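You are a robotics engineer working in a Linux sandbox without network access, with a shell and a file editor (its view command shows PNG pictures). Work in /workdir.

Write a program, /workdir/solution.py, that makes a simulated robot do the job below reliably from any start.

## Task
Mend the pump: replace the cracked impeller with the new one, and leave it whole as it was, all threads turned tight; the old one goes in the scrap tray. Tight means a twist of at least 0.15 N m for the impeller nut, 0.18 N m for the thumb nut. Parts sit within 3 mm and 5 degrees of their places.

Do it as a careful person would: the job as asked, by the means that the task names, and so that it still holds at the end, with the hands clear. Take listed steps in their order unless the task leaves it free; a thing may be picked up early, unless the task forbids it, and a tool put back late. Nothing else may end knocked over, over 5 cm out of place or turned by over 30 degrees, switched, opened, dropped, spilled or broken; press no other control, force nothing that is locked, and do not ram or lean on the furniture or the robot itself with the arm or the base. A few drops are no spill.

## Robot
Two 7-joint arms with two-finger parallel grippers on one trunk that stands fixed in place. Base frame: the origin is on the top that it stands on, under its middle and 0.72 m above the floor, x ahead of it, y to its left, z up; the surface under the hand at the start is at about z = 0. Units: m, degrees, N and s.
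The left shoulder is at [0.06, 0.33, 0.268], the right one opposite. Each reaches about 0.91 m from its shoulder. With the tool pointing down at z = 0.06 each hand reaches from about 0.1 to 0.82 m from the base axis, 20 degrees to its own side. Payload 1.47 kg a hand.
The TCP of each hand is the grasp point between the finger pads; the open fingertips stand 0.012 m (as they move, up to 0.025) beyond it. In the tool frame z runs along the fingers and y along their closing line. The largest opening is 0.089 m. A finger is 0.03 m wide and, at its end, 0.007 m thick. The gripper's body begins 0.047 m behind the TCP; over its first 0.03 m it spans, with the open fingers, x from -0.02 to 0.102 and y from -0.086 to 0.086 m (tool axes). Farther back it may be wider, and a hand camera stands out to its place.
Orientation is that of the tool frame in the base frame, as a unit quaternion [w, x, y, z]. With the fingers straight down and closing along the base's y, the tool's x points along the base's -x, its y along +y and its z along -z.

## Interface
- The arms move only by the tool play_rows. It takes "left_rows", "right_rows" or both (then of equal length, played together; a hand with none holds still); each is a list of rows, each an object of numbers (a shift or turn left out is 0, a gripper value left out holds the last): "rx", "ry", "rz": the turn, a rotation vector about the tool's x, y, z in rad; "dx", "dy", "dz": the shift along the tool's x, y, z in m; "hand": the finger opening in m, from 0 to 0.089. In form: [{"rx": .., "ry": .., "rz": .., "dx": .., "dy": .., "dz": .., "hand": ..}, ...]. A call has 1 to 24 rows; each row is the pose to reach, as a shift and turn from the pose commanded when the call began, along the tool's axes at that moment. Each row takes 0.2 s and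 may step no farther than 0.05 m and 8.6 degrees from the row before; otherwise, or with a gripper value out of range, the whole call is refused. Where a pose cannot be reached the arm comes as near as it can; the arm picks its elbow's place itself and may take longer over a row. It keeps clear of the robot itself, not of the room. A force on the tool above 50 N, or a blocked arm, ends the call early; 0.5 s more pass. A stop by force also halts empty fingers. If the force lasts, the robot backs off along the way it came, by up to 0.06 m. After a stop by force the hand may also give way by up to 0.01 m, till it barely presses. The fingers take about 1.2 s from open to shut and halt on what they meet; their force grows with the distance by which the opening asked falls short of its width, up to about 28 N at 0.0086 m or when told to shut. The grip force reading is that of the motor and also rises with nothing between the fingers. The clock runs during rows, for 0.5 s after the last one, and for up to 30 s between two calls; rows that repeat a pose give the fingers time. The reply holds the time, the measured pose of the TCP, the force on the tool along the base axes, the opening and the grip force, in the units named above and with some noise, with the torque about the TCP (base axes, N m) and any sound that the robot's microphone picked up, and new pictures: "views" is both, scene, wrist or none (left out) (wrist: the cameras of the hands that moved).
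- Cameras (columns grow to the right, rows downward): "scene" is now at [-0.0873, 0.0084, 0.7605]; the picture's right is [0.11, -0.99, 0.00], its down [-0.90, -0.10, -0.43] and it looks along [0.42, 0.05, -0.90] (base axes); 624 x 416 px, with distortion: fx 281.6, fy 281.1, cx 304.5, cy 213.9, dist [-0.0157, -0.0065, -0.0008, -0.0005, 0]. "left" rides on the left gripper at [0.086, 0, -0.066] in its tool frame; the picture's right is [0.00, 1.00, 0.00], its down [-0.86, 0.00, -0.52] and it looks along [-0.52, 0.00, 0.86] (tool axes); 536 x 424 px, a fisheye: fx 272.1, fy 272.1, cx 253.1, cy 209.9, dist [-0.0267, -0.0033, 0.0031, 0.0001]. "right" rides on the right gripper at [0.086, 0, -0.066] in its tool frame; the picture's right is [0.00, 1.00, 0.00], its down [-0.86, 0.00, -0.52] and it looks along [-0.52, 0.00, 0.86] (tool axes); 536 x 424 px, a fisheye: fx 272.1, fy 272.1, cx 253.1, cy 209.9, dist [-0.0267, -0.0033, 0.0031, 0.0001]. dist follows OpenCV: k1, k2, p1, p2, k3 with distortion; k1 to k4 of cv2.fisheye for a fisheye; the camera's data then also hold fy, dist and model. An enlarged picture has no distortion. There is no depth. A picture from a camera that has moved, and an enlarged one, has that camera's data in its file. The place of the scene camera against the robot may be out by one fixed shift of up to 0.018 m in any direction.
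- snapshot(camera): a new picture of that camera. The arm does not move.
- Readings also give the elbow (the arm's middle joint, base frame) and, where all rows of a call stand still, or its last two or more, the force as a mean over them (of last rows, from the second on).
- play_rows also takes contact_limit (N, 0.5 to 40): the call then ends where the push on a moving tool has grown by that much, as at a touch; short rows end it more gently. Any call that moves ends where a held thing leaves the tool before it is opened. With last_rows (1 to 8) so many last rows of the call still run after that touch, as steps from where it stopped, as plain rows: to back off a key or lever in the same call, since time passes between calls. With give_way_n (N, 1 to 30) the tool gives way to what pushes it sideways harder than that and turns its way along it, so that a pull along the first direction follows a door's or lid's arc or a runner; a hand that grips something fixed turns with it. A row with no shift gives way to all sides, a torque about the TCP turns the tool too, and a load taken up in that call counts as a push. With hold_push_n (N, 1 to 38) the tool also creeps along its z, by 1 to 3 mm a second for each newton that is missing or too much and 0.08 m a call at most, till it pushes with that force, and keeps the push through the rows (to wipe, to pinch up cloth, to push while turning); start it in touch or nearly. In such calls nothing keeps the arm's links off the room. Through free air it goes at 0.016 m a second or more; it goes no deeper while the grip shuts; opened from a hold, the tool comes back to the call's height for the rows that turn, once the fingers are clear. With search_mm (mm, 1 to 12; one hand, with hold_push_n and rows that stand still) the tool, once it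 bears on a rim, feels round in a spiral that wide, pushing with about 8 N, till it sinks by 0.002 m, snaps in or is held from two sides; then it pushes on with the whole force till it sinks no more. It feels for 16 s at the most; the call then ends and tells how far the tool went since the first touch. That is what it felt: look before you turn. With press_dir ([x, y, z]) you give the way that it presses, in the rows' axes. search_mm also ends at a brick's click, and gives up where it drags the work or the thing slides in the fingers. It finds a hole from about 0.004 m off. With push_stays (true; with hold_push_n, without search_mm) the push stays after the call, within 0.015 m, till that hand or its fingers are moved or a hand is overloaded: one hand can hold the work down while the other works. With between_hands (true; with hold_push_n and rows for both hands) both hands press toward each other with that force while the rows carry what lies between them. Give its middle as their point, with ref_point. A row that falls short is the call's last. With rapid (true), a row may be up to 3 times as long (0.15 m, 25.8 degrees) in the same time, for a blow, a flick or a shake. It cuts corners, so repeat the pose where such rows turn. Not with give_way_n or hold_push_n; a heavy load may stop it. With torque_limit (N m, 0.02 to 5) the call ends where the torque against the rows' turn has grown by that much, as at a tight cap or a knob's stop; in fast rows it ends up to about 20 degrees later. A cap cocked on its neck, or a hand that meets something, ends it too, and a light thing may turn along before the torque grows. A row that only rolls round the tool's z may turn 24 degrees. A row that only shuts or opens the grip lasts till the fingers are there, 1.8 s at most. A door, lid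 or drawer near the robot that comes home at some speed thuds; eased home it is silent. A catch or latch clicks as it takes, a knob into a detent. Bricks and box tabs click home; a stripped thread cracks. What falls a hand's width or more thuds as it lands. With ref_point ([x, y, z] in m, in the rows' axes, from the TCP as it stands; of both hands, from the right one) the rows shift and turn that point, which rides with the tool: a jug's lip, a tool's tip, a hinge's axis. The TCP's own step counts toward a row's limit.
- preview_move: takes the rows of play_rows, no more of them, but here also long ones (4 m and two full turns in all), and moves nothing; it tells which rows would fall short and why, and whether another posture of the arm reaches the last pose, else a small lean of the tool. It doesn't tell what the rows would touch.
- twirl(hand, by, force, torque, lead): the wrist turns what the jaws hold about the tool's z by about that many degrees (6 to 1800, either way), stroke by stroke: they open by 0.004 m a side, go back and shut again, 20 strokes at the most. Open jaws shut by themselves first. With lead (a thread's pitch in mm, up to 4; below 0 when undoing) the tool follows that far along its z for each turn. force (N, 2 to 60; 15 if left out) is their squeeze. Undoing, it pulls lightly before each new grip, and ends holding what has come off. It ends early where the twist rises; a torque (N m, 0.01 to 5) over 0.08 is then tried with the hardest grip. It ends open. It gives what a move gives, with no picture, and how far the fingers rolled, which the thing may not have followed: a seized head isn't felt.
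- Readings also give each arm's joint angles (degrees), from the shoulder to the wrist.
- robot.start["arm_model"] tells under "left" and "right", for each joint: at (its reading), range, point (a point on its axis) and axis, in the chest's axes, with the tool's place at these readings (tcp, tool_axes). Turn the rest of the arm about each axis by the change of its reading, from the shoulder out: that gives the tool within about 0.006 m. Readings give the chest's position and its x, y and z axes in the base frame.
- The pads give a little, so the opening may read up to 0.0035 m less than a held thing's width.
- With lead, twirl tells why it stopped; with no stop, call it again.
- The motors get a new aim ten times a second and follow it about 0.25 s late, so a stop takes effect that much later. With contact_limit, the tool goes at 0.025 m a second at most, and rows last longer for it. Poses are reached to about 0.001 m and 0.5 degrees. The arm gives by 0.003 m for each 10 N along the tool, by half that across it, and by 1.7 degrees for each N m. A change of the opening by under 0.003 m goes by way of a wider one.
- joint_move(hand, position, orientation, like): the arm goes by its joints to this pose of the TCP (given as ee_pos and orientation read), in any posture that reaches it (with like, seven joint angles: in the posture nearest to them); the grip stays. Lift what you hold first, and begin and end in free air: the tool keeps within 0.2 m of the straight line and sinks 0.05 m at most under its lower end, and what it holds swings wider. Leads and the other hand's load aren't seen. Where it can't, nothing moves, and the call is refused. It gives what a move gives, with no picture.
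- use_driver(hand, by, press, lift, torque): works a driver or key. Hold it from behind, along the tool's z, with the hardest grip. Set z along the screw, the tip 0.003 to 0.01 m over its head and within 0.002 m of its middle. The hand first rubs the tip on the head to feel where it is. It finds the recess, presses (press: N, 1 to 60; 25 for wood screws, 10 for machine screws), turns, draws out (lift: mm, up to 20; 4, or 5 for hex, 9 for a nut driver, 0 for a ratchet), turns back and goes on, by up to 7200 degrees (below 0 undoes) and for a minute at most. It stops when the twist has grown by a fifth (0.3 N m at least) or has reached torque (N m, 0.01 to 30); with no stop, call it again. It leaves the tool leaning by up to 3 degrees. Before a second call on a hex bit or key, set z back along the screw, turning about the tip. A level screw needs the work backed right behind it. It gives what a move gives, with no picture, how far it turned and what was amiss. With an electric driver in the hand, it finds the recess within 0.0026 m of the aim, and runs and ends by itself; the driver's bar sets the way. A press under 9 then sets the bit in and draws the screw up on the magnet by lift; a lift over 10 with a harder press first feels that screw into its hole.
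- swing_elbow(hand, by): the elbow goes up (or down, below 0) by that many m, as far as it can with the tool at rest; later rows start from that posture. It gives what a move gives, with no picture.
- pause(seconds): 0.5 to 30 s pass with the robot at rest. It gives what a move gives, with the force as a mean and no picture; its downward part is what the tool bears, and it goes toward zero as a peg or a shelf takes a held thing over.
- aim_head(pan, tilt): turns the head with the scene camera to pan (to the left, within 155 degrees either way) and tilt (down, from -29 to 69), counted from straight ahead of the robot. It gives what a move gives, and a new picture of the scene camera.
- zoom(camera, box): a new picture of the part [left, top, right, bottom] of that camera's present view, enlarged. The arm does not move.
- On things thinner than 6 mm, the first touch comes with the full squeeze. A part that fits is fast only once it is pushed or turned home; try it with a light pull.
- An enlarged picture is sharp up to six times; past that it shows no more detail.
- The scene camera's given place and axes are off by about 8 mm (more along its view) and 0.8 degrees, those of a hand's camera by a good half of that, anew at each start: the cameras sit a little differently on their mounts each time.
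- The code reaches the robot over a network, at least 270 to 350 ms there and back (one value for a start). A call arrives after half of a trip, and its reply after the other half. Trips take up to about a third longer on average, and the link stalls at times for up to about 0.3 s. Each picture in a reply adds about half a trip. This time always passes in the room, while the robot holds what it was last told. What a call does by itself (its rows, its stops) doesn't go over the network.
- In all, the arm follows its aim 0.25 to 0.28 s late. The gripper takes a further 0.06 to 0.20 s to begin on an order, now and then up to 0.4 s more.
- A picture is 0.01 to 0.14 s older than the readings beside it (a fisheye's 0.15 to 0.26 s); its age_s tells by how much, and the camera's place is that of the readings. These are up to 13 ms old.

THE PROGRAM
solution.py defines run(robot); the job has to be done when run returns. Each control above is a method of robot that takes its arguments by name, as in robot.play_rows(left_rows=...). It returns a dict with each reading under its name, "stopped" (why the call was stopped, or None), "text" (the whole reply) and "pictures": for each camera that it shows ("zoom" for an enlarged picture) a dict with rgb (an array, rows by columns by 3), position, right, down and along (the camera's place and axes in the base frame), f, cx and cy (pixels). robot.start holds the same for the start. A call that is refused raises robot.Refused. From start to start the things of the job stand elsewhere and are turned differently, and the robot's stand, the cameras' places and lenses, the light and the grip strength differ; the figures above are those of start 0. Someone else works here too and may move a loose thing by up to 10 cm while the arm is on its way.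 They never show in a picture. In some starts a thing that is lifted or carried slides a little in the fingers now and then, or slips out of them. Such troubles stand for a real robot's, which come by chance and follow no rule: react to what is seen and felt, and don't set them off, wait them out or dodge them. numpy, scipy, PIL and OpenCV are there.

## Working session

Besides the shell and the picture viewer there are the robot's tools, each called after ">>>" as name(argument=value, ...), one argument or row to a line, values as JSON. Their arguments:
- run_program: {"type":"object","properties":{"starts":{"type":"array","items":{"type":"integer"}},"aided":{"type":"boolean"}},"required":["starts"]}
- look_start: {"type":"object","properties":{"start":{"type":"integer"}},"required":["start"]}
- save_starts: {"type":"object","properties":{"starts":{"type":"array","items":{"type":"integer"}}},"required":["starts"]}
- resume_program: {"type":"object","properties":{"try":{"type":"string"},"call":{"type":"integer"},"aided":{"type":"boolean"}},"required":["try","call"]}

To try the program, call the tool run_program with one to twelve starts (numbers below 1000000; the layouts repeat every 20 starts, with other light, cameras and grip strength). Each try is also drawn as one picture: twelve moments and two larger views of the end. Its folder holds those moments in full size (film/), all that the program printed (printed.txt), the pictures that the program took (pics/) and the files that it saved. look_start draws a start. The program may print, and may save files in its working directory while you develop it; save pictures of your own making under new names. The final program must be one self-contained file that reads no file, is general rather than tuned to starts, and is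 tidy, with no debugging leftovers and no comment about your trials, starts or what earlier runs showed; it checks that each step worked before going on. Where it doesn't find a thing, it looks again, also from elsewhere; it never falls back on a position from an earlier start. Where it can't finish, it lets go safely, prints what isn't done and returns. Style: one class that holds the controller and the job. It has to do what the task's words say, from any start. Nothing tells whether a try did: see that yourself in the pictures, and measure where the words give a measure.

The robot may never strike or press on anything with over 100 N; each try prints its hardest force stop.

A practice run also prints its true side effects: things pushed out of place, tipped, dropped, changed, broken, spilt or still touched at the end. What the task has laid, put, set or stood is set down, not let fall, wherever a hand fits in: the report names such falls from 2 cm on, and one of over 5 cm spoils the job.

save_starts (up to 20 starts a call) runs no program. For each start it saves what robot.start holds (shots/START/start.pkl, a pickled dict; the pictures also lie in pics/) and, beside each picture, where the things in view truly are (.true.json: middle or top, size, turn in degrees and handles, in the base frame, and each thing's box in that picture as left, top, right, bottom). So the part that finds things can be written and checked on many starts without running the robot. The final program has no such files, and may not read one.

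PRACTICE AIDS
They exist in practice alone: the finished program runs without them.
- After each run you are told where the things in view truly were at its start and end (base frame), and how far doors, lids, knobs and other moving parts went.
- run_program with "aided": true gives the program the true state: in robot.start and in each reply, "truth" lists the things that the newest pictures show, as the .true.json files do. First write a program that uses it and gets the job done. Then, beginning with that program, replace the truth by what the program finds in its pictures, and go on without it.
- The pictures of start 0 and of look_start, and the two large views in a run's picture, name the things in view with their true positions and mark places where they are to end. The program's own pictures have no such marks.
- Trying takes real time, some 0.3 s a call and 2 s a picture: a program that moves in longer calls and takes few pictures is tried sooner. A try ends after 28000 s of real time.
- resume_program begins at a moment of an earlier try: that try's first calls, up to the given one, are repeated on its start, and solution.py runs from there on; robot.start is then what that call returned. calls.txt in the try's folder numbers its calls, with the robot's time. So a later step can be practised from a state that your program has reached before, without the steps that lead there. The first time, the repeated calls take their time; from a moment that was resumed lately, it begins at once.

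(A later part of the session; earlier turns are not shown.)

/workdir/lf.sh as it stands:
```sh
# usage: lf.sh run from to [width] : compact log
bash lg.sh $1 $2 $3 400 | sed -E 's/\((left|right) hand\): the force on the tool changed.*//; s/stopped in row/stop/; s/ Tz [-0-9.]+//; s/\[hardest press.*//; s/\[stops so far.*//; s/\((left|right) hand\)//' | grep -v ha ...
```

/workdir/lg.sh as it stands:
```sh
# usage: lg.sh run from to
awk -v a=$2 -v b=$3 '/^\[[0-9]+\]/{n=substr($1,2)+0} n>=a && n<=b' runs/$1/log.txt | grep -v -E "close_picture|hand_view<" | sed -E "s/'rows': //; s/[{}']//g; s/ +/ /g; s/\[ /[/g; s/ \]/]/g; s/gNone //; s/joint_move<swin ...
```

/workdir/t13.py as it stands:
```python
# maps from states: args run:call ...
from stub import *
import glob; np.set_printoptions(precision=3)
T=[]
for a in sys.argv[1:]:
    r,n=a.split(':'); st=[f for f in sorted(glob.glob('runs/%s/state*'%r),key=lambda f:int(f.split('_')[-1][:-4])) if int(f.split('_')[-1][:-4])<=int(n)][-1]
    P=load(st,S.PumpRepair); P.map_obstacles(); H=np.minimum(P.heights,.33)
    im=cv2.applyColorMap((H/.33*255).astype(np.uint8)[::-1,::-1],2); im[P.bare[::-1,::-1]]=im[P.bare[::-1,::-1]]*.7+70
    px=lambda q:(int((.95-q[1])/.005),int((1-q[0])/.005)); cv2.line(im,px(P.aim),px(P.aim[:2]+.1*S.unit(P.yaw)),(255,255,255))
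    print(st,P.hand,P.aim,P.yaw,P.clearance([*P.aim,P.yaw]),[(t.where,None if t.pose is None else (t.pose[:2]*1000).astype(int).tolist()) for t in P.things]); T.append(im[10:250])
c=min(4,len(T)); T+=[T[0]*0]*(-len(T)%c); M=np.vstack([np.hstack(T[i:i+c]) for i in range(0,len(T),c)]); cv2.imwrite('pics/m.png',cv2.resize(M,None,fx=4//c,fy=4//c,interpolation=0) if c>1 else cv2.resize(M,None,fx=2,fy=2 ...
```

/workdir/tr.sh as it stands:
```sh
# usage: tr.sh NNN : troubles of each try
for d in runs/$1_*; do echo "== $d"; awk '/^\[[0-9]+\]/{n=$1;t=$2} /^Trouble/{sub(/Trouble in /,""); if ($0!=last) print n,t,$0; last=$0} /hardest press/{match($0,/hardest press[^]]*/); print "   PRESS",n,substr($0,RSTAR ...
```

>>> run_program(
  starts=[311,400,401,402,403,404,405,406,407,408,409,411],
)

```text
start 311: the program ran to its end; ended at 815 s after 343 calls; force stops 0; side effects: none; picture: runs/024_start311/film.png
truly, at the start (base frame, m): new impeller middle [0.211, -0.122, 0.015], turned 101.0 degrees; impeller guard middle [0.24, 0.113, 0.117], turned -135.0 degrees; impeller nut middle [0.24, 0.113, 0.12], turned -135.0 degrees; thumb nut middle [0.285, 0.158, 0.149], turned -135.0 degrees; thumb nut middle [0.196, 0.069, 0.149], turned -135.0 degrees; cracked impeller middle [0.239, 0.111, 0.095], turned -135.0 degrees; pump scrap top [0.52, 0.371, 0.004], turned -135.0 degrees; scrap tray middle [0.52, 0.371, 0.015], turned -135.0 degrees; leaflet middle [0.604, 0.15, 0.133], turned -142.0 degrees
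truly, at the end (base frame, m): new impeller middle [0.24, 0.115, 0.095], turned 106.0 degrees; impeller guard middle [0.241, 0.114, 0.116], turned -135.0 degrees; impeller nut middle [0.24, 0.113, 0.12], turned -121.0 degrees; thumb nut middle [0.285, 0.158, 0.149], turned 97.0 degrees; thumb nut middle [0.196, 0.069, 0.149], turned 95.0 degrees; cracked impeller middle [0.53, 0.37, 0.019], turned 5.0 degrees; pump scrap top [0.52, 0.371, 0.004], turned -135.0 degrees
The pump is mended. troubles 0

start 400: the program ran to its end; ended at 839 s after 354 calls; force stops 0; side effects: none; picture: runs/024_start400/film.png
truly, at the start (base frame, m): new impeller middle [0.121, -0.054, 0.015], turned 145.0 degrees; impeller guard middle [0.17, 0.113, 0.117], turned -135.0 degrees; impeller nut middle [0.17, 0.113, 0.12], turned -135.0 degrees; thumb nut middle [0.214, 0.158, 0.149], turned -135.0 degrees; thumb nut middle [0.125, 0.069, 0.149], turned -135.0 degrees; cracked impeller middle [0.168, 0.111, 0.095], turned -135.0 degrees; pump scrap top [0.449, 0.371, 0.004], turned -135.0 degrees; leaflet middle [0.497, 0.053, 0.133], turned -139.0 degrees; scrap tray middle [0.449, 0.371, 0.015], turned -135.0 degrees
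truly, at the end (base frame, m): new impeller middle [0.168, 0.111, 0.095], turned -135.0 degrees; impeller guard middle [0.17, 0.113, 0.116], turned -135.0 degrees; impeller nut middle [0.17, 0.113, 0.12], turned 84.0 degrees; thumb nut middle [0.214, 0.158, 0.149], turned 100.0 degrees; thumb nut middle [0.125, 0.069, 0.149], turned 96.0 degrees; cracked impeller middle [0.451, 0.373, 0.019], turned 7.0 degrees; pump scrap top [0.449, 0.371, 0.004], turned -135.0 degrees
The pump is mended. troubles 0

start 401: the program ran to its end; ended at 993 s after 427 calls; force stops 0; side effects: none; picture: runs/024_start401/film.png
truly, at the start (base frame, m): new impeller middle [0.204, -0.136, 0.015], turned -175.0 degrees; impeller guard middle [0.17, 0.113, 0.117], turned -135.0 degrees; impeller nut middle [0.17, 0.113, 0.12], turned -135.0 degrees; thumb nut middle [0.214, 0.158, 0.149], turned -135.0 degrees; thumb nut middle [0.125, 0.069, 0.149], turned -135.0 degrees; cracked impeller middle [0.168, 0.111, 0.095], turned -135.0 degrees; pump scrap top [0.449, 0.371, 0.004], turned -135.0 degrees; leaflet middle [0.559, 0.14, 0.133], turned -145.0 degrees; scrap tray middle [0.449, 0.371, 0.015], turned -135.0 degrees
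truly, at the end (base frame, m): new impeller middle [0.172, 0.113, 0.095], turned -13.0 degrees; impeller guard middle [0.17, 0.113, 0.116], turned -135.0 degrees; impeller nut middle [0.17, 0.113, 0.12], turned -107.0 degrees; thumb nut middle [0.214, 0.158, 0.149], turned 97.0 degrees; thumb nut middle [0.125, 0.069, 0.149], turned 81.0 degrees; cracked impeller middle [0.456, 0.368, 0.019], turned 5.0 degrees; pump scrap top [0.449, 0.371, 0.004], turned -135.0 degrees
The pump is mended. troubles 2

start 402: the program ran to its end; ended at 878 s after 368 calls; force stops 0; side effects: none; picture: runs/024_start402/film.png
truly, at the start (base frame, m): new impeller middle [0.246, -0.156, 0.015], turned 35.0 degrees; impeller guard middle [0.24, 0.113, 0.117], turned -135.0 degrees; impeller nut middle [0.24, 0.113, 0.12], turned -135.0 degrees; thumb nut middle [0.285, 0.158, 0.149], turned -135.0 degrees; thumb nut middle [0.196, 0.069, 0.149], turned -135.0 degrees; cracked impeller middle [0.239, 0.111, 0.095], turned -135.0 degrees; pump scrap top [0.52, 0.371, 0.004], turned -135.0 degrees; leaflet middle [0.659, 0.143, 0.133], turned -133.0 degrees
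truly, at the end (base frame, m): new impeller middle [0.239, 0.111, 0.095], turned -137.0 degrees; impeller guard middle [0.241, 0.114, 0.116], turned -135.0 degrees; impeller nut middle [0.24, 0.113, 0.12], turned -105.0 degrees; thumb nut middle [0.285, 0.158, 0.149], turned 92.0 degrees; thumb nut middle [0.196, 0.069, 0.149], turned 84.0 degrees; cracked impeller middle [0.528, 0.378, 0.019], turned 6.0 degrees; pump scrap top [0.52, 0.371, 0.004], turned -135.0 degrees
The pump is mended. troubles 1

start 403: the program ran to its end; ended at 870 s after 374 calls; force stops 0; side effects: none; picture: runs/024_start403/film.png
truly, at the start (base frame, m): new impeller middle [0.245, -0.116, 0.015], turned -5.0 degrees; impeller guard middle [0.276, 0.148, 0.117], turned -135.0 degrees; impeller nut middle [0.276, 0.148, 0.12], turned -135.0 degrees; thumb nut middle [0.32, 0.193, 0.149], turned -135.0 degrees; thumb nut middle [0.231, 0.104, 0.149], turned -135.0 degrees; cracked impeller middle [0.274, 0.147, 0.095], turned -135.0 degrees; pump scrap top [0.555, 0.407, 0.004], turned -135.0 degrees; leaflet middle [0.64, 0.053, 0.133], turned -118.0 degrees
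truly, at the end (base frame, m): new impeller middle [0.278, 0.148, 0.095], turned -17.0 degrees; impeller guard middle [0.276, 0.149, 0.116], turned -135.0 degrees; impeller nut middle [0.276, 0.148, 0.12], turned 92.0 degrees; thumb nut middle [0.32, 0.193, 0.149], turned 66.0 degrees; thumb nut middle [0.231, 0.104, 0.149], turned -149.0 degrees; cracked impeller middle [0.549, 0.408, 0.019], turned -171.0 degrees; pump scrap top [0.555, 0.407, 0.004], turned -135.0 degrees
The pump is mended. troubles 1

start 404: the program ran to its end; ended at 1028 s after 452 calls; force stops 0; side effects: none; picture: runs/024_start404/film.png
truly, at the start (base frame, m): new impeller middle [0.19, -0.071, 0.015], turned -165.0 degrees; impeller guard middle [0.24, 0.184, 0.117], turned -135.0 degrees; impeller nut middle [0.24, 0.184, 0.12], turned -135.0 degrees; thumb nut middle [0.285, 0.228, 0.149], turned -135.0 degrees; thumb nut middle [0.196, 0.139, 0.149], turned -135.0 degrees; cracked impeller middle [0.239, 0.182, 0.095], turned -135.0 degrees; pump scrap top [0.52, 0.442, 0.004], turned -135.0 degrees; leaflet middle [0.591, 0.145, 0.133], turned -137.0 degrees
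truly, at the end (base frame, m): new impeller middle [0.243, 0.183, 0.095], turned -14.0 degrees; impeller guard middle [0.241, 0.184, 0.116], turned -135.0 degrees; impeller nut middle [0.24, 0.184, 0.12], turned 118.0 degrees; thumb nut middle [0.285, 0.228, 0.149], turned 93.0 degrees; thumb nut middle [0.196, 0.139, 0.149], turned 62.0 degrees; cracked impeller middle [0.513, 0.438, 0.019], turned -167.0 degrees; pump scrap top [0.52, 0.442, 0.004], turned -135.0 degrees
The pump is mended. troubles 4

start 405: the program ran to its end; ended at 972 s after 385 calls; force stops 0; side effects: none; picture: runs/024_start405/film.png
truly, at the start (base frame, m): new impeller middle [0.195, -0.09, 0.015], turned 141.0 degrees; impeller guard middle [0.24, 0.113, 0.117], turned -135.0 degrees; impeller nut middle [0.24, 0.113, 0.12], turned -135.0 degrees; thumb nut middle [0.285, 0.158, 0.149], turned -135.0 degrees; thumb nut middle [0.196, 0.069, 0.149], turned -135.0 degrees; cracked impeller middle [0.239, 0.111, 0.095], turned -135.0 degrees; pump scrap top [0.52, 0.371, 0.004], turned -135.0 degrees; leaflet middle [0.636, 0.131, 0.133], turned -152.0 degrees
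truly, at the end (base frame, m): new impeller middle [0.239, 0.111, 0.095], turned -134.0 degrees; impeller guard middle [0.242, 0.113, 0.116], turned 45.0 degrees; impeller nut middle [0.24, 0.113, 0.12], turned 92.0 degrees; thumb nut middle [0.285, 0.158, 0.149], turned 107.0 degrees; thumb nut middle [0.196, 0.069, 0.149], turned -114.0 degrees; cracked impeller middle [0.528, 0.366, 0.019], turned 4.0 degrees; pump scrap top [0.52, 0.371, 0.004], turned -135.0 degrees
The pump is mended. troubles 1

start 406: the program ran to its end; ended at 868 s after 350 calls; force stops 0; side effects: none; picture: runs/024_start406/film.png
truly, at the start (base frame, m): new impeller middle [0.069, 0.087, 0.015], turned -98.0 degrees; impeller guard middle [0.24, 0.113, 0.117], turned -135.0 degrees; impeller nut middle [0.24, 0.113, 0.12], turned -135.0 degrees; thumb nut middle [0.285, 0.158, 0.149], turned -135.0 degrees; thumb nut middle [0.196, 0.069, 0.149], turned -135.0 degrees; cracked impeller middle [0.239, 0.111, 0.095], turned -135.0 degrees; pump scrap top [0.52, 0.371, 0.004], turned -135.0 degrees; scrap tray middle [0.52, 0.371, 0.015], turned -135.0 degrees
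truly, at the end (base frame, m): new impeller middle [0.239, 0.112, 0.095], turned -134.0 degrees; impeller guard middle [0.24, 0.114, 0.116], turned -135.0 degrees; impeller nut middle [0.24, 0.113, 0.12], turned 89.0 degrees; thumb nut middle [0.285, 0.158, 0.149], turned 89.0 degrees; thumb nut middle [0.196, 0.069, 0.149], turned 86.0 degrees; cracked impeller middle [0.528, 0.37, 0.019], turned 5.0 degrees; pump scrap top [0.52, 0.371, 0.004], turned -135.0 degrees
The pump is mended. troubles 0

start 407: the program ran to its end; ended at 559 s after 260 calls; force stops 0; side effects: none; picture: runs/024_start407/film.png
truly, at the start (base frame, m): new impeller middle [0.22, -0.13, 0.015], turned -46.0 degrees; impeller guard middle [0.205, 0.148, 0.117], turned -135.0 degrees; impeller nut middle [0.205, 0.148, 0.12], turned -135.0 degrees; thumb nut middle [0.25, 0.193, 0.149], turned -135.0 degrees; thumb nut middle [0.161, 0.104, 0.149], turned -135.0 degrees; cracked impeller middle [0.203, 0.147, 0.095], turned -135.0 degrees; pump scrap top [0.484, 0.407, 0.004], turned -135.0 degrees; scrap tray middle [0.484, 0.407, 0.015], turned -135.0 degrees; leaflet middle [0.564, 0.222, 0.133], turned -133.0 degrees
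truly, at the end (base frame, m): new impeller middle [0.22, -0.131, 0.015], turned -45.0 degrees; impeller guard middle [0.26, -0.084, 0.044], turned -134.0 degrees; impeller nut middle [0.359, -0.07, 0.011], turned 3.0 degrees; thumb nut middle [0.32, 0.01, 0.01], turned 94.0 degrees; thumb nut middle [0.16, -0.01, 0.01], turned 103.0 degrees; cracked impeller middle [0.482, 0.406, 0.019], turned 30.0 degrees; pump scrap top [0.484, 0.407, 0.004], turned -135.0 degrees
Not done: fit the new impeller; fit the impeller nut; fit th troubles 12

start 408: the program ran to its end; ended at 974 s after 411 calls; force stops 0; side effects: none; picture: runs/024_start408/film.png
truly, at the start (base frame, m): new impeller middle [0.174, -0.038, 0.015], turned 56.0 degrees; impeller guard middle [0.205, 0.148, 0.117], turned -135.0 degrees; impeller nut middle [0.205, 0.148, 0.12], turned -135.0 degrees; thumb nut middle [0.25, 0.193, 0.149], turned -135.0 degrees; thumb nut middle [0.161, 0.104, 0.149], turned -135.0 degrees; cracked impeller middle [0.203, 0.147, 0.095], turned -135.0 degrees; pump scrap top [0.484, 0.407, 0.004], turned -135.0 degrees; leaflet middle [0.553, 0.152, 0.133], turned -135.0 degrees; scrap tray middle [0.484, 0.407, 0.015], turned -135.0 degrees
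truly, at the end (base frame, m): new impeller middle [0.207, 0.148, 0.095], turned -15.0 degrees; impeller guard middle [0.204, 0.149, 0.116], turned -135.0 degrees; impeller nut middle [0.205, 0.148, 0.12], turned 110.0 degrees; thumb nut middle [0.25, 0.193, 0.149], turned -103.0 degrees; thumb nut middle [0.161, 0.104, 0.149], turned -173.0 degrees; cracked impeller middle [0.484, 0.411, 0.019], turned 11.0 degrees; pump scrap top [0.484, 0.407, 0.004], turned -135.0 degrees
The pump is mended. troubles 1

start 409: the program ran to its end; ended at 901 s after 365 calls; force stops 0; side effects: none; picture: runs/024_start409/film.png
truly, at the start (base frame, m): new impeller middle [0.107, 0.09, 0.015], turned -131.0 degrees; impeller guard middle [0.24, 0.184, 0.117], turned -135.0 degrees; impeller nut middle [0.24, 0.184, 0.12], turned -135.0 degrees; thumb nut middle [0.285, 0.228, 0.149], turned -135.0 degrees; thumb nut middle [0.196, 0.139, 0.149], turned -135.0 degrees; cracked impeller middle [0.239, 0.182, 0.095], turned -135.0 degrees; pump scrap top [0.52, 0.442, 0.004], turned -135.0 degrees; leaflet middle [0.553, 0.093, 0.133], turned -134.0 degrees; scrap tray middle [0.52, 0.442, 0.015], turned -135.0 degrees
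truly, at the end (base frame, m): new impeller middle [0.239, 0.182, 0.095], turned -136.0 degrees; impeller guard middle [0.24, 0.185, 0.116], turned -135.0 degrees; impeller nut middle [0.24, 0.184, 0.12], turned 99.0 degrees; thumb nut middle [0.285, 0.228, 0.149], turned 103.0 degrees; thumb nut middle [0.196, 0.139, 0.149], turned 87.0 degrees; cracked impeller middle [0.515, 0.448, 0.019], turned -165.0 degrees; pump scrap top [0.52, 0.442, 0.004], turned -135.0 degrees
The pump is mended. troubles 1

start 411: the program ran to its end; ended at 915 s after 382 calls; force stops 0; side effects: none; picture: runs/024_start411/film.png
truly, at the start (base frame, m): new impeller middle [0.211, -0.122, 0.015], turned 101.0 degrees; impeller guard middle [0.24, 0.113, 0.117], turned -135.0 degrees; impeller nut middle [0.24, 0.113, 0.12], turned -135.0 degrees; thumb nut middle [0.285, 0.158, 0.149], turned -135.0 degrees; thumb nut middle [0.196, 0.069, 0.149], turned -135.0 degrees; cracked impeller middle [0.239, 0.111, 0.095], turned -135.0 degrees; pump scrap top [0.52, 0.371, 0.004], turned -135.0 degrees; leaflet middle [0.604, 0.15, 0.133], turned -142.0 degrees; scrap tray middle [0.52, 0.371, 0.015], turned -135.0 degrees
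truly, at the end (base frame, m): new impeller middle [0.239, 0.116, 0.095], turned 105.0 degrees; impeller guard middle [0.241, 0.114, 0.116], turned -135.0 degrees; impeller nut middle [0.24, 0.113, 0.12], turned -87.0 degrees; thumb nut middle [0.285, 0.158, 0.149], turned -94.0 degrees; thumb nut middle [0.196, 0.069, 0.149], turned 94.0 degrees; cracked impeller middle [0.519, 0.378, 0.019], turned 6.0 degrees; pump scrap top [0.52, 0.371, 0.004], turned -135.0 degrees
The pump is mended. troubles 1
```

```bash
cd /workdir && bash tr.sh 024 | grep -v PRESS | cut -c1-200; bash lf.sh 024_start407 185 225 190
```

```text
== runs/024_start311
== runs/024_start400
== runs/024_start401
[21] 36 'measure the pump': the views of the thumb nuts disagree
[256] 558 'fit the new impeller': the new impeller does not go home
== runs/024_start402
[21] 34 'measure the pump': the views of the thumb nuts disagree
== runs/024_start403
[272] 625 'fit the near thumb nut': the fingers did not close on the near thumb nut
== runs/024_start404
[290] 666 'fit the guard': the guard does not go home
[306] 694 'fit the guard': the guard is no longer between the fingers
[330] 736 'fit the guard': the guard sits badly in the fingers
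== runs/024_start405
[257] 631 'fit the guard': the fingers did not close on the guard
== runs/024_start406
== runs/024_start407
[203] 471 'fit the new impeller': the fingers met something on their way to the new impeller
== runs/024_start408
[120] 276 'take off the guard': the guard is no longer between the fingers
== runs/024_start409
[119] 279 'take off the guard': the guard is no longer between the fingers
== runs/024_start411
[215] 500 'fit the impeller nut': the fingers did not close on the impeller nut
[185] 435 JM<travel l [204.3 147.5 239.6] yaw -135 F [-0.8,0.1,-0.4] gap 22.1 q [51 -50 0 154 0 76 -83] 
[186] 438 JM<travel l [452.1 389.3 240.1] yaw 30 F [0.0,0.0,-0.3] gap 22.1 q [-8 -14 0 130 0 64 21] 
[187] 439 JM<travel l [452.4 388.6 170.4] yaw 30 F [0.2,0.0,-0.6] gap 22.1 q [-8 -9 0 137 0 52 21] 
[189] 441 set_down<scrap 2 [34.8 0.2 0. -0.] l [482.6 407.8 169.8] yaw 30 F [0.7,0.3,-0.6] gap 22.1 
[190] 447 lift<lower CL: 4,22 [0. 0. 151. -0.] l [480.5 405.1 47.5] yaw 30 F [-0.1,0.8,0.7] gap 22.1 stop 19 
[191] 449 lift<set_down 4 g0.0401 [0. 0. -60. -0.] l [482.1 404.9 108.5] yaw 30 F [0.9,-0.1,0.2] gap 40.8 
 FIT 21 impeller at [476.2 402.8 1.4] d [-5.6 -3.2 -2.6] [150. -0.2 1.1] q 0.80
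[194] 453 JM<travel l [482.4 405.8 170.1] yaw 30 F [0.4,0.5,0.8] gap 70.3 q [-8 -3 -1 131 0 52 20] 
Done: put the cracked impeller in the scrap tray
STEP fit the new impeller call 195
[196] 456 JM<travel l [482.4 405.5 299.9] yaw 30 F [0.3,1.1,-0.8] gap 70.3 q [-8 -9 -1 115 0 74 20] 
[197] 458 JM<travel l [303.8 38.7 420.2] yaw -50 F [0.4,-0.5,-0.7] gap 70.3 q [51 -16 0 102 0 94 0] 
[198] 461 joint_raise_arms<use l [240.3 115.6 984.6] yaw -25 F [1.2,0.1,0.1] gap 70.3 q [47 1 4 7 -2 81 0] 
[199] 464 JM<use r [304.4 -38.7 419.7] yaw 50 F [-0.6,0.9,-0.2] gap 69.4 q [49 -16 0 101 0 94 0] 
[200] 467 JM<travel r [217.5 -128.3 103.3] yaw 134 F [0.0,0.6,0.6] gap 69.4 q [52 -32 0 168 0 43 -82] 
 FIT 22 impeller at [218.2 -128.7 0.7] d [0.4 -0.3 0.7] [-45.9 -0.5 -0.3] q 0.61
[202] 469 grasp<pick_up 2 g0.039 [-0.7 0.2 0. 0.2] r [218.7 -129.3 104.] yaw 134 F [-0.8,0.1,-0.1] gap 39.2 
[203] 471 lift<lower CL: 5,12 [0. 0. 60. -0.] r [219.3 -128.6 91.1] yaw 134 F [-0.5,-0.8,3.0] gap 39.2 stop 5 
Trouble in fit the new impeller: the fingers met something on their way to the new impeller
[205] 474 JM<travel r [218.1 -129. 103.7] yaw 134 F [-0.5,0.1,-0.2] gap 69.5 q [52 -32 0 168 0 44 -81] 
 FIT 23 impeller at [218. -128.7 -0.2] d [-0.4 0.1 -0.2] [-45.8 -0.6 -0.3] q 0.65
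[207] 477 grasp<pick_up 2 g0.039 [0.6 -0.1 0. 0.] r [218.2 -129. 103.7] yaw 134 F [0.2,-0.1,-0.1] gap 38.9 
[208] 478 lift<lower CL: 5,12 [0. 0. 60. -0.] r [219. -127.7 91.2] yaw 134 F [0.3,-0.7,1.1] gap 38.9 stop 5 
Trouble in fit the new impeller: the fingers met something on their way to the new impeller
[210] 482 JM<travel r [217.7 -128.6 104.1] yaw 134 F [0.5,-0.2,-0.3] gap 69.5 q [52 -32 0 168 0 44 -81] 
 FIT 24 impeller at [218. -128.8 -0.2] d [0.2 -0.3 -0.2] [-45.8 -0.8 -0.3] q 0.60
[212] 484 grasp<pick_up 2 g0.039 [-0. 0. 0. 0.] r [217.8 -128.6 103.9] yaw 134 F [0.0,-0.2,0.5] gap 38.9 
[213] 486 lift<lower CL: 5,12 [0. 0. 60. -0.] r [217.7 -127.9 91.3] yaw 134 F [0.0,0.8,-0.5] gap 38.9 stop 5 
Trouble in fit the new impeller: the fingers met something on their way to the new impeller
[215] 489 JM<travel r [217.7 -129. 104.2] yaw 134 F [0.2,-0.6,-0.3] gap 69.7 q [52 -32 0 168 0 44 -82] 
 FIT 25 impeller at [218. -128.8 -0.1] d [0.2 -0.3 -0.1] [-45.8 -0.7 -0.3] q 0.60
[217] 491 grasp<pick_up 2 g0.039 [-0.1 -0. 0. 0.] r [217.7 -127.5 104.] yaw 134 F [-0.2,-0.7,0.1] gap 38.8 
[218] 493 lift<lower CL: 5,12 [0. 0. 60. -0.] r [218.5 -128.2 91.3] yaw 134 F [0.2,-0.3,0.6] gap 38.8 stop 5 
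Trouble in fit the new impeller: the fingers met something on their way to the new impeller
[220] 496 JM<travel r [218. -128.7 103.6] yaw 134 F [-0.6,0.2,-0.2] gap 69.6 q [52 -32 0 168 0 43 -82] 
 FIT 26 impeller at [218.2 -128.5 0.3] d [0.3 0.1 0.3] [-45.7 -0.4 -0.6] q 0.58
[222] 499 grasp<pick_up 2 g0.039 [-0.1 0.2 0. 0.2] r [218.2 -128.5 103.5] yaw 134 F [0.2,0.7,-0.4] gap 38.6 
[223] 501 lift<lower CL: 5,12 [0. 0. 60. -0.] r [218.2 -128.1 91.4] yaw 134 F [-0.4,0.3,0.6] gap 38.6 stop 5 
Trouble in fit the new impeller: the fingers met something on their way to the new impeller
[225] 504 JM<travel r [218.2 -128.7 103.6] yaw 134 F [-1.0,0.1,0.7] gap 69.5 q [52 -32 0 168 0 43 -82] 
```

```bash
cd /workdir && grep -n "PRESS" runs/024_start407/log.txt | head -5 | cut -c1-300; python3 t26.py 024_start407:199:5:1 >/dev/null; python3 t13.py 024_start407:200; ls runs/024_start407/film runs/024_start407/pics | tail -40; grep -n "^203\|^ *203" runs/024_start407/calls.txt | cut -c1-600
```

```text
runs/024_start407/state_195.pkl left [0.482 0.406 0.17 ] 30.208132568558185 [0.04] [('bench', [159, -9]), ('bench', [319, 10]), ('bench', [240, -9]), ('bench', [358, -71]), ('bench', [477, 403]), ('bench', [217, -128]), ('bench', [481, 406])]
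155_zoom.json
155_zoom.png
160_zoom.json
160_zoom.png
199_zoom.json
199_zoom.png
204_zoom.json
204_zoom.png
210_left.json
210_left.png
226_left.json
226_left.png
230_zoom.json
230_zoom.png
233_left.json
233_left.png
240_zoom.json
240_zoom.png
245_zoom.json
245_zoom.png
250_zoom.json
250_zoom.png
256_zoom.json
256_zoom.png
261_zoom.json
261_zoom.png
266_zoom.json
266_zoom.png
271_zoom.json
271_zoom.png
277_zoom.json
277_zoom.png
282_zoom.json
282_zoom.png
287_zoom.json
287_zoom.png
292_zoom.json
292_zoom.png
298_zoom.json
298_zoom.png
203:203 471.0 s play_rowsTraceback (most recent call last):
  File "/workdir/t26.py", line 20, in <module>
    out=sum([show(a.split(':')[0],*map(int,a.split(':')[1:])) for a in sys.argv[1:]],[]); out+=[out[0]*0]*(-len(out)%3)
                                                                                                ~~~^^^
IndexError: list index out of range
```

View /workdir/runs/024_start407/film.png

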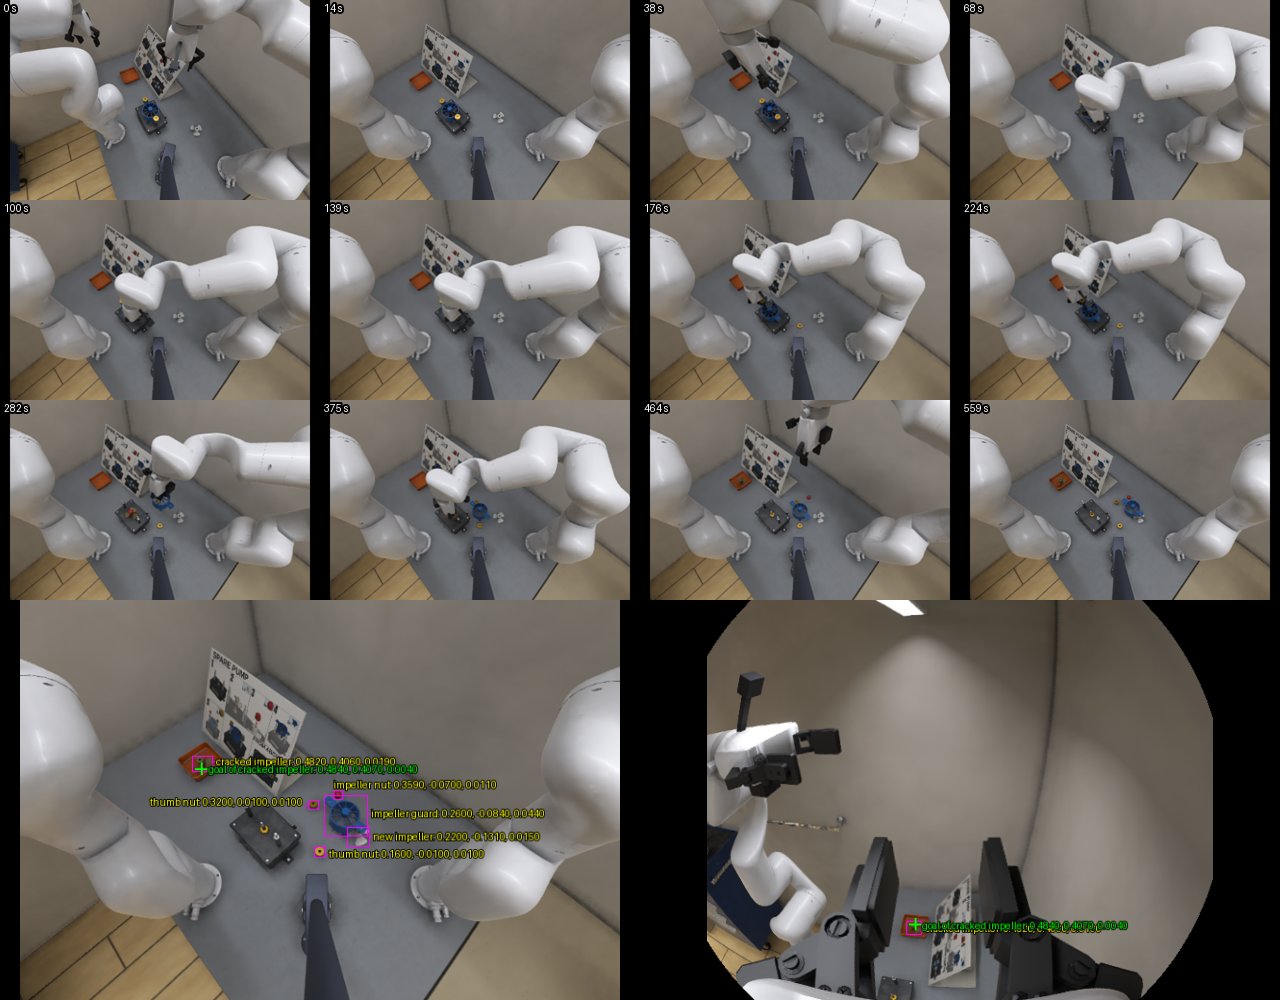

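```bash
cd /workdir && bash lf.sh 024_start401 5 40 170 | grep -v TRUE; bash lf.sh 024_start402 5 22 170 | grep -v TRUE; bash lf.sh 024_start401 219 226 170;  bash lf.sh 024_start401 256 263 170; bash lf.sh 024_start404 254 259 170; bash lf.sh 024_start404 290 340 170 | grep -v "JM<travel"
```

```text
[5] 15 head_views<survey<attempt pan: 0,tilt: 62 
Done: find the pump
STEP measure the pump call 5
[6] 18 JM<use r [304.1 -39.7 419.3] yaw 50 F [0.6,0.6,-0.2] gap 88.7 q [48 -16 1 102 0 94 0] 
[7] 20 JM<travel r [182.6 121. 319.6] yaw 46 F [0.3,0.4,-0.3] gap 88.7 q [69 -2 5 104 0 78 28] 
 FIT 0 thumb nut at [123.8 68.4 135.7] d [-15.3 -6.8 -4.3] [45.8 1.1 -0.4] q 0.92
 FIT 1 thumb nut at [210.1 155.5 131.6] d [-17. -10.3 -8.4] [45.8 -5.1 4.2] q 0.83
[10] 24 JM<travel r [169.6 113.6 219.7] yaw 136 F [0.2,0.0,-0.4] gap 88.7 q [69 -1 6 120 0 61 -60] 
 FIT 2 thumb nut at [126. 66.9 135.7] d [-0.1 -3.5 -4.3] [45.8 0.6 0.3] q 0.96
 FIT 3 thumb nut at [214.3 155.8 136.2] d [2.2 -1.5 -3.8] [45.8 0.5 0.2] q 0.93
[13] 28 JM<travel r [189.5 135.3 209.9] yaw 91 F [0.1,-0.2,-0.7] gap 88.7 q [67 3 6 115 0 60 -16] 
 FIT 4 thumb nut at [124.4 67.3 136.] d [-1. -3. -4.] [45.8 1.1 0.1] q 0.64
 FIT 5 thumb nut at [212.8 156. 135.7] d [1.5 -0.3 -4.3] [45.8 1.6 0.3] q 0.96
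[16] 32 JM<travel r [148.1 93. 210.] yaw 1 F [0.3,0.0,-0.9] gap 88.7 q [75 -6 3 126 0 59 77] 
 FIT 6 thumb nut at [124. 70.3 136.2] d [-2.5 -1.8 -3.8] [45.8 -0.8 -0.6] q 0.91
 FIT 7 thumb nut at [212.2 159.7 135.7] d [0.2 1.6 -4.3] [45.8 -0.3 -0.9] q 0.94
[19] 36 JM<travel r [170.5 113.7 220.] yaw -44 F [0.5,0.1,-0.2] gap 88.7 q [71 -1 4 120 0 61 120] 
 FIT 8 thumb nut at [125.5 71.3 136.7] d [-1.8 0.2 -3.3] [45.8 -0.8 -0.2] q 0.96
 FIT 9 thumb nut at [213.7 160.8 135.7] d [0.9 3.4 -4.3] [45.8 -0.2 -0.3] q 0.97
Trouble in measure the pump: the views of the thumb nuts disagree
[22] 40 JM<travel r [183.3 120.5 319.8] yaw 46 F [-0.7,-0.1,0.3] gap 88.7 q [69 -2 5 104 0 77 28] 
 FIT 10 thumb nut at [123.4 68.3 135.3] d [-15.7 -6.9 -4.7] [45.8 0.9 -0.3] q 0.92
 FIT 11 thumb nut at [210.1 155.5 131.8] d [-17. -10.4 -8.2] [45.8 -4.8 4.1] q 0.78
[25] 45 JM<travel r [169.1 113.8 219.9] yaw 136 F [-0.8,-0.3,0.5] gap 88.7 q [69 -1 6 120 0 61 -59] 
 FIT 12 thumb nut at [126. 66.4 135.6] d [0.3 -4. -4.4] [45.8 0.6 0.5] q 0.96
 FIT 13 thumb nut at [214.4 155.8 136.5] d [2.5 -1.3 -3.5] [45.8 0.8 0.3] q 0.97
[28] 48 JM<travel r [189.7 134.2 209.7] yaw 91 F [-0.4,0.3,-0.6] gap 88.7 q [67 3 6 115 0 60 -16] 
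 FIT 14 thumb nut at [124.6 67.2 136.] d [-0.8 -2.6 -4.] [45.8 0.9 -0.2] q 0.61
 FIT 15 thumb nut at [212.9 156.3 135.8] d [1.2 0. -4.2] [45.8 1.7 0.3] q 0.94
[31] 52 JM<travel r [148.6 93.5 210.3] yaw 1 F [-0.7,0.4,1.0] gap 88.7 q [75 -5 2 126 0 59 77] 
 FIT 16 thumb nut at [123.7 70.1 136.3] d [-3. -2. -3.7] [45.8 -0.9 -0.5] q 0.90
 FIT 17 thumb nut at [211.9 159.4 136.] d [-0.1 1.2 -4.] [45.8 -0.3 -0.5] q 0.89
[34] 56 JM<travel r [169.7 113.7 219.6] yaw -44 F [-0.1,0.3,-0.1] gap 88.7 q [72 -1 4 120 0 61 120] 
 FIT 18 thumb nut at [125.7 71.4 136.4] d [-1.3 0.4 -3.6] [45.8 -0.8 -0.1] q 0.96
 FIT 19 thumb nut at [213.8 160.9 135.4] d [1.3 3.5 -4.6] [45.8 -0. -0.5] q 0.98
[37] 59 JM<travel r [169.8 113.8 420.2] yaw -44 F [0.2,0.1,-0.2] gap 88.7 q [69 -1 6 86 0 94 120] 
[39] 63 JM<travel r [169.8 113.9 420.3] yaw 76 F [-0.1,0.1,0.5] gap 88.7 q [68 -1 8 86 0 94 0] 

[5] 14 head_views<survey<attempt pan: 0,tilt: 62 
Done: find the pump
STEP measure the pump call 5
[6] 18 JM<use r [304. -39.7 419.4] yaw 50 F [-0.1,-0.7,0.1] gap 88.7 q [50 -16 0 102 0 94 0] 
[7] 19 JM<travel r [221.5 124.5 318.8] yaw 46 F [0.2,0.8,0.4] gap 88.7 q [64 0 5 101 0 78 24] 
 FIT 0 thumb nut at [196.5 71.2 139.3] d [17.8 -9.1 -0.7] [45.4 1. -1.5] q 0.93
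 FIT 1 thumb nut at [284.2 158.8 137.5] d [18.3 -10. -2.5] [45.4 -3.4 0.4] q 0.88
[10] 24 JM<travel r [240.4 115.7 220.2] yaw 135 F [0.5,1.5,-0.4] gap 88.7 q [60 2 7 115 0 62 -67] 
 FIT 2 thumb nut at [194. 68.6 139.5] d [-2.6 -2.7 -0.5] [45.4 0.4 0.2] q 0.98
 FIT 3 thumb nut at [282.5 157.9 140.3] d [-1.8 -1.7 0.3] [45.4 0.8 0.] q 0.98
[13] 27 JM<travel r [259.8 135. 209.5] yaw 90 F [0.1,-0.3,-0.3] gap 88.7 q [60 7 6 110 0 61 -23] 
 FIT 4 thumb nut at [194.6 71.4 140.9] d [0.7 2.4 0.9] [45.4 1.1 -0.4] q 0.72
 FIT 5 thumb nut at [282.8 159.5 140.5] d [0.1 1.8 0.5] [45.4 1.3 -0.8] q 0.89
[16] 31 JM<travel r [217.1 93.3 210.3] yaw 0 F [-0.9,-1.1,0.3] gap 88.7 q [62 -2 7 122 0 59 68] 
 FIT 6 thumb nut at [197.6 70.8 140.5] d [3.6 0.7 0.5] [45.4 -0.9 -1.] q 0.87
 FIT 7 thumb nut at [285.7 159.8 140.] d [3. 0.7 -0.] [45.4 -0.6 -1.2] q 0.92
[19] 34 JM<travel r [242. 115.8 220.2] yaw -45 F [0.9,0.4,-0.2] gap 88.7 q [60 2 7 115 0 62 112] 
 FIT 8 thumb nut at [198.5 69.1 140.8] d [1.5 -1.8 0.8] [45.4 -1.1 -0.4] q 0.90
 FIT 9 thumb nut at [286.8 158.5 139.4] d [1.2 -1.3 -0.6] [45.4 -0.5 -0.2] q 0.98
Trouble in measure the pump: the views of the thumb nuts disagree
[22] 38 JM<travel r [222.3 124.8 320.6] yaw 46 F [-0.1,-0.1,-0.3] gap 88.7 q [58 0 11 101 0 78 24] 

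[219] 507 lift<back_off 2 [0. 0. -20. -0.] r [207.6 -135.2 63.9] yaw 6 F [-0.5,0.1,0.6] gap 22.1 
[220] 509 JM<travel r [207.4 -135. 153.6] yaw 6 F [0.2,0.8,-1.2] gap 22.1 q [53 -43 0 165 0 57 47] 
[221] 512 JM<travel r [170.7 112.9 223.5] yaw 45 F [-0.2,0.1,0.1] gap 22.1 q [73 -2 2 120 0 62 31] 
 TRUE in hand []
 FIT 32 impeller at [169.3 112.8 177.] d [-1.4 -0.1 -2.5] [-14. 0.2 1.8] q 0.60
[223] 515 line_up<slide_on 3 [0.8 0. 42. -1.] r [169.1 113.6 182.7] yaw 44 F [0.6,0.9,0.1] gap 22.1 
[224] 519 lift<lower CL: 8,16 [0. 0. 63. -0.] r [170.6 114. 126.9] yaw 44 F [0.6,-1.2,1.1] gap 22.1 stop 16 
[225] 520 lift<slide_on 1 [0. 0. 1.5 -0.] r [170.7 114.2 126.8] yaw 44 F [-0.8,-1.7,3.1] gap 22.1 
[226] 521 feel<slide_on<install r [170.7 114.2 126.8] yaw 44 F [-0.1,-1.9,4.5] gap 22.1 

[256] 558 give_way<slide_on 1 [-0.3 0.2 0. -0.] r [170.7 113.5 129.6] yaw 44 F [-0.6,0.7,0.2] gap 22.1 
Trouble in fit the new impeller: the new impeller does not go home
[257] 560 lift<back_off 6 [0. 0. -95. -0.] r [170.4 112.8 224.9] yaw 44 F [-1.1,-0.1,-0.4] gap 22.1 
[258] 563 JM<travel r [319.3 -230.2 134.] yaw 44 F [0.2,0.4,-1.0] gap 22.1 q [21 -31 0 162 0 49 -22] 
[259] 564 JM<travel r [319.7 -230.1 84.5] yaw 51 F [-0.3,0.3,-0.6] gap 22.1 q [22 -22 -1 166 0 36 -29] 
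[260] 567 lift<lower CL: 4,14 [0. 0. 69. -0.] r [320.4 -230.4 46.5] yaw 51 F [0.3,0.2,0.2] gap 22.1 stop 10 
[261] 569 lift<set_down 4 g0.0401 [0. 0. -60. -0.] r [319. -230.9 105.1] yaw 51 F [0.4,-0.5,-1.3] gap 40.7 
 FIT 33 impeller at [320.1 -230.9 0.] d [0.1 -0.9 0.] [-8.2 -0.7 0.2] q 0.81

[254] 621 JM<travel r [241.3 184.7 274.8] yaw 45 F [-0.2,0.0,-1.2] gap 24.2 q [66 13 5 92 -1 74 26] 
 TRUE in hand []
 FIT 29 guard at [249.5 188.5 181.] d [8.2 3.8 0.2] [44.6 -1.1 -2.4] q 0.33
 TRUE in hand []
 FIT 30 guard at [238.6 183.9 178.9] d [-2.7 -0.8 -1.9] [44.7 -1.1 2.6] q 0.35
[257] 624 line_up<slide_on 4 [0.5 0. 66. 0.5] r [242.7 183.3 208.] yaw 46 F [0.2,0.1,-0.8] gap 24.2 
[258] 627 lift<lower CL: 8,12 [0. 0. 46. -0.] r [241.4 184.9 173.1] yaw 46 F [0.1,-0.2,0.4] gap 24.2 stop 12 
[259] 628 lift<slide_on 1 [0. 0. 1.5 -0.] r [241.5 184.8 173.1] yaw 46 F [-2.5,-1.8,2.8] gap 24.2 

[290] 666 give_way<slide_on 1 [0.1 0.2 0. -0.] r [241.1 184.8 175.9] yaw 46 F [0.6,-0.4,-1.2] gap 24.3 
Trouble in fit the guard: the guard does not go home
[291] 668 lift<back_off 6 [0. 0. -100. -0.] r [241.5 182.7 275.1] yaw 46 F [0.3,-1.1,-1.3] gap 24.3 
[295] 676 lift<lower CL: 4,22 [0. 0. 119. -0.] r [160.2 29.3 100.] yaw 119 F [-0.7,0.1,0.8] gap 24.3 stop 8 
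[296] 679 lift<set_down 4 g0.0423 [0. 0. -60. -0.] r [160.1 28.8 160.8] yaw 119 F [-0.6,0.7,0.3] gap 42.1 
 FIT 31 guard at [160.3 30.5 1.] d [0.3 0.5 1.] [119.1 0.7 0.4] q 0.65
 FIT 32 guard at [160.8 30.7 1.2] d [-0. 1.3 1.2] [119.2 1. -0.1] q 0.67
[301] 684 grasp<pick_up 2 g0.04 [-0.1 0.2 0. 0.1] r [161.5 29.3 154.2] yaw 119 F [-0.4,-0.2,0.6] gap 40.3 
[302] 688 lift<lower CL: 5,12 [0. 0. 60. -0.] r [161.2 29.9 93.8] yaw 119 F [0.4,-0.4,-0.7] gap 40.3 
[303] 690 shut_on<grasp 1 g0 [0. 0. 0. -0.] r [161.3 30. 94.] yaw 119 F [-0.1,-0.7,0.6] gap 24.4 
[304] 691 lift<back_off 2 [0. 0. -20. -0.] r [161. 30.2 113.9] yaw 119 F [0.1,-0.8,0.5] gap 11.1 
[306] 694 feel<check_hold<swing_to r [160.8 29.5 113.6] yaw 119 F [0.0,0.3,0.3] gap 0.1 
Trouble in fit the guard: the guard is no longer between the fingers
[307] 695 lift<back_off 1 g0.045 [0. 0. 0. -0.] r [160.8 29.5 113.5] yaw 119 F [-0.5,0.1,-0.4] gap 44.4 
 LIE 0 guard 5 foot [161.5 29.2 0.5] lean 1 head 3 q 0.96 []
 FIT 33 guard at [161.7 30.2 1.1] d [0.2 1. 1.1] [119.5 1.1 -0.2] q 0.70
[322] 725 grasp<pick_up 2 g0.04 [-0.5 0.2 0. 0.4] r [161.5 28.9 154.2] yaw 119 F [-0.6,-0.9,0.6] gap 39.7 
[323] 728 lift<lower CL: 5,12 [0. 0. 60. -0.] r [162.1 29.3 94.3] yaw 119 F [0.1,1.4,-0.2] gap 39.7 
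[324] 730 shut_on<grasp 1 g0 [0. 0. 0. -0.] r [161.8 29.4 94.5] yaw 119 F [0.0,-0.2,0.0] gap 24.4 
[325] 731 lift<back_off 2 [0. 0. -20. -0.] r [162. 29.7 114.7] yaw 119 F [-0.2,0.3,-0.8] gap 24.4 
 TRUE in hand []
 FIT 34 guard at [245. 192.5 180.1] d [3.9 8. -0.4] [45.8 1.8 0.6] q 0.30
 TRUE in hand []
 FIT 35 guard at [242.8 184.8 180.9] d [1.7 0.3 0.4] [44.6 -1. -0.5] q 0.27
Trouble in fit the guard: the guard sits badly in the fingers
[334] 746 lift<lower CL: 4,22 [0. 0. 119. -0.] r [160.8 30.4 100.9] yaw 119 F [-0.5,-0.5,1.3] gap 24.4 stop 8 
[335] 748 lift<set_down 4 g0.0424 [0. 0. -60. -0.] r [159.3 29.5 160.7] yaw 119 F [-0.5,1.3,0.5] gap 42.5 
 FIT 36 guard at [160. 32.4 2.2] d [-0. 2.4 2.2] [119.7 0.5 1.2] q 0.73
 FIT 37 guard at [160.8 32.6 1.8] d [-0.7 1.5 1.8] [119.8 0.6 0.7] q 0.65
[340] 754 grasp<pick_up 2 g0.04 [0. 0.5 0. 0.1] r [161.4 30.9 154.4] yaw 119 F [0.3,0.1,-0.8] gap 40.0 
```

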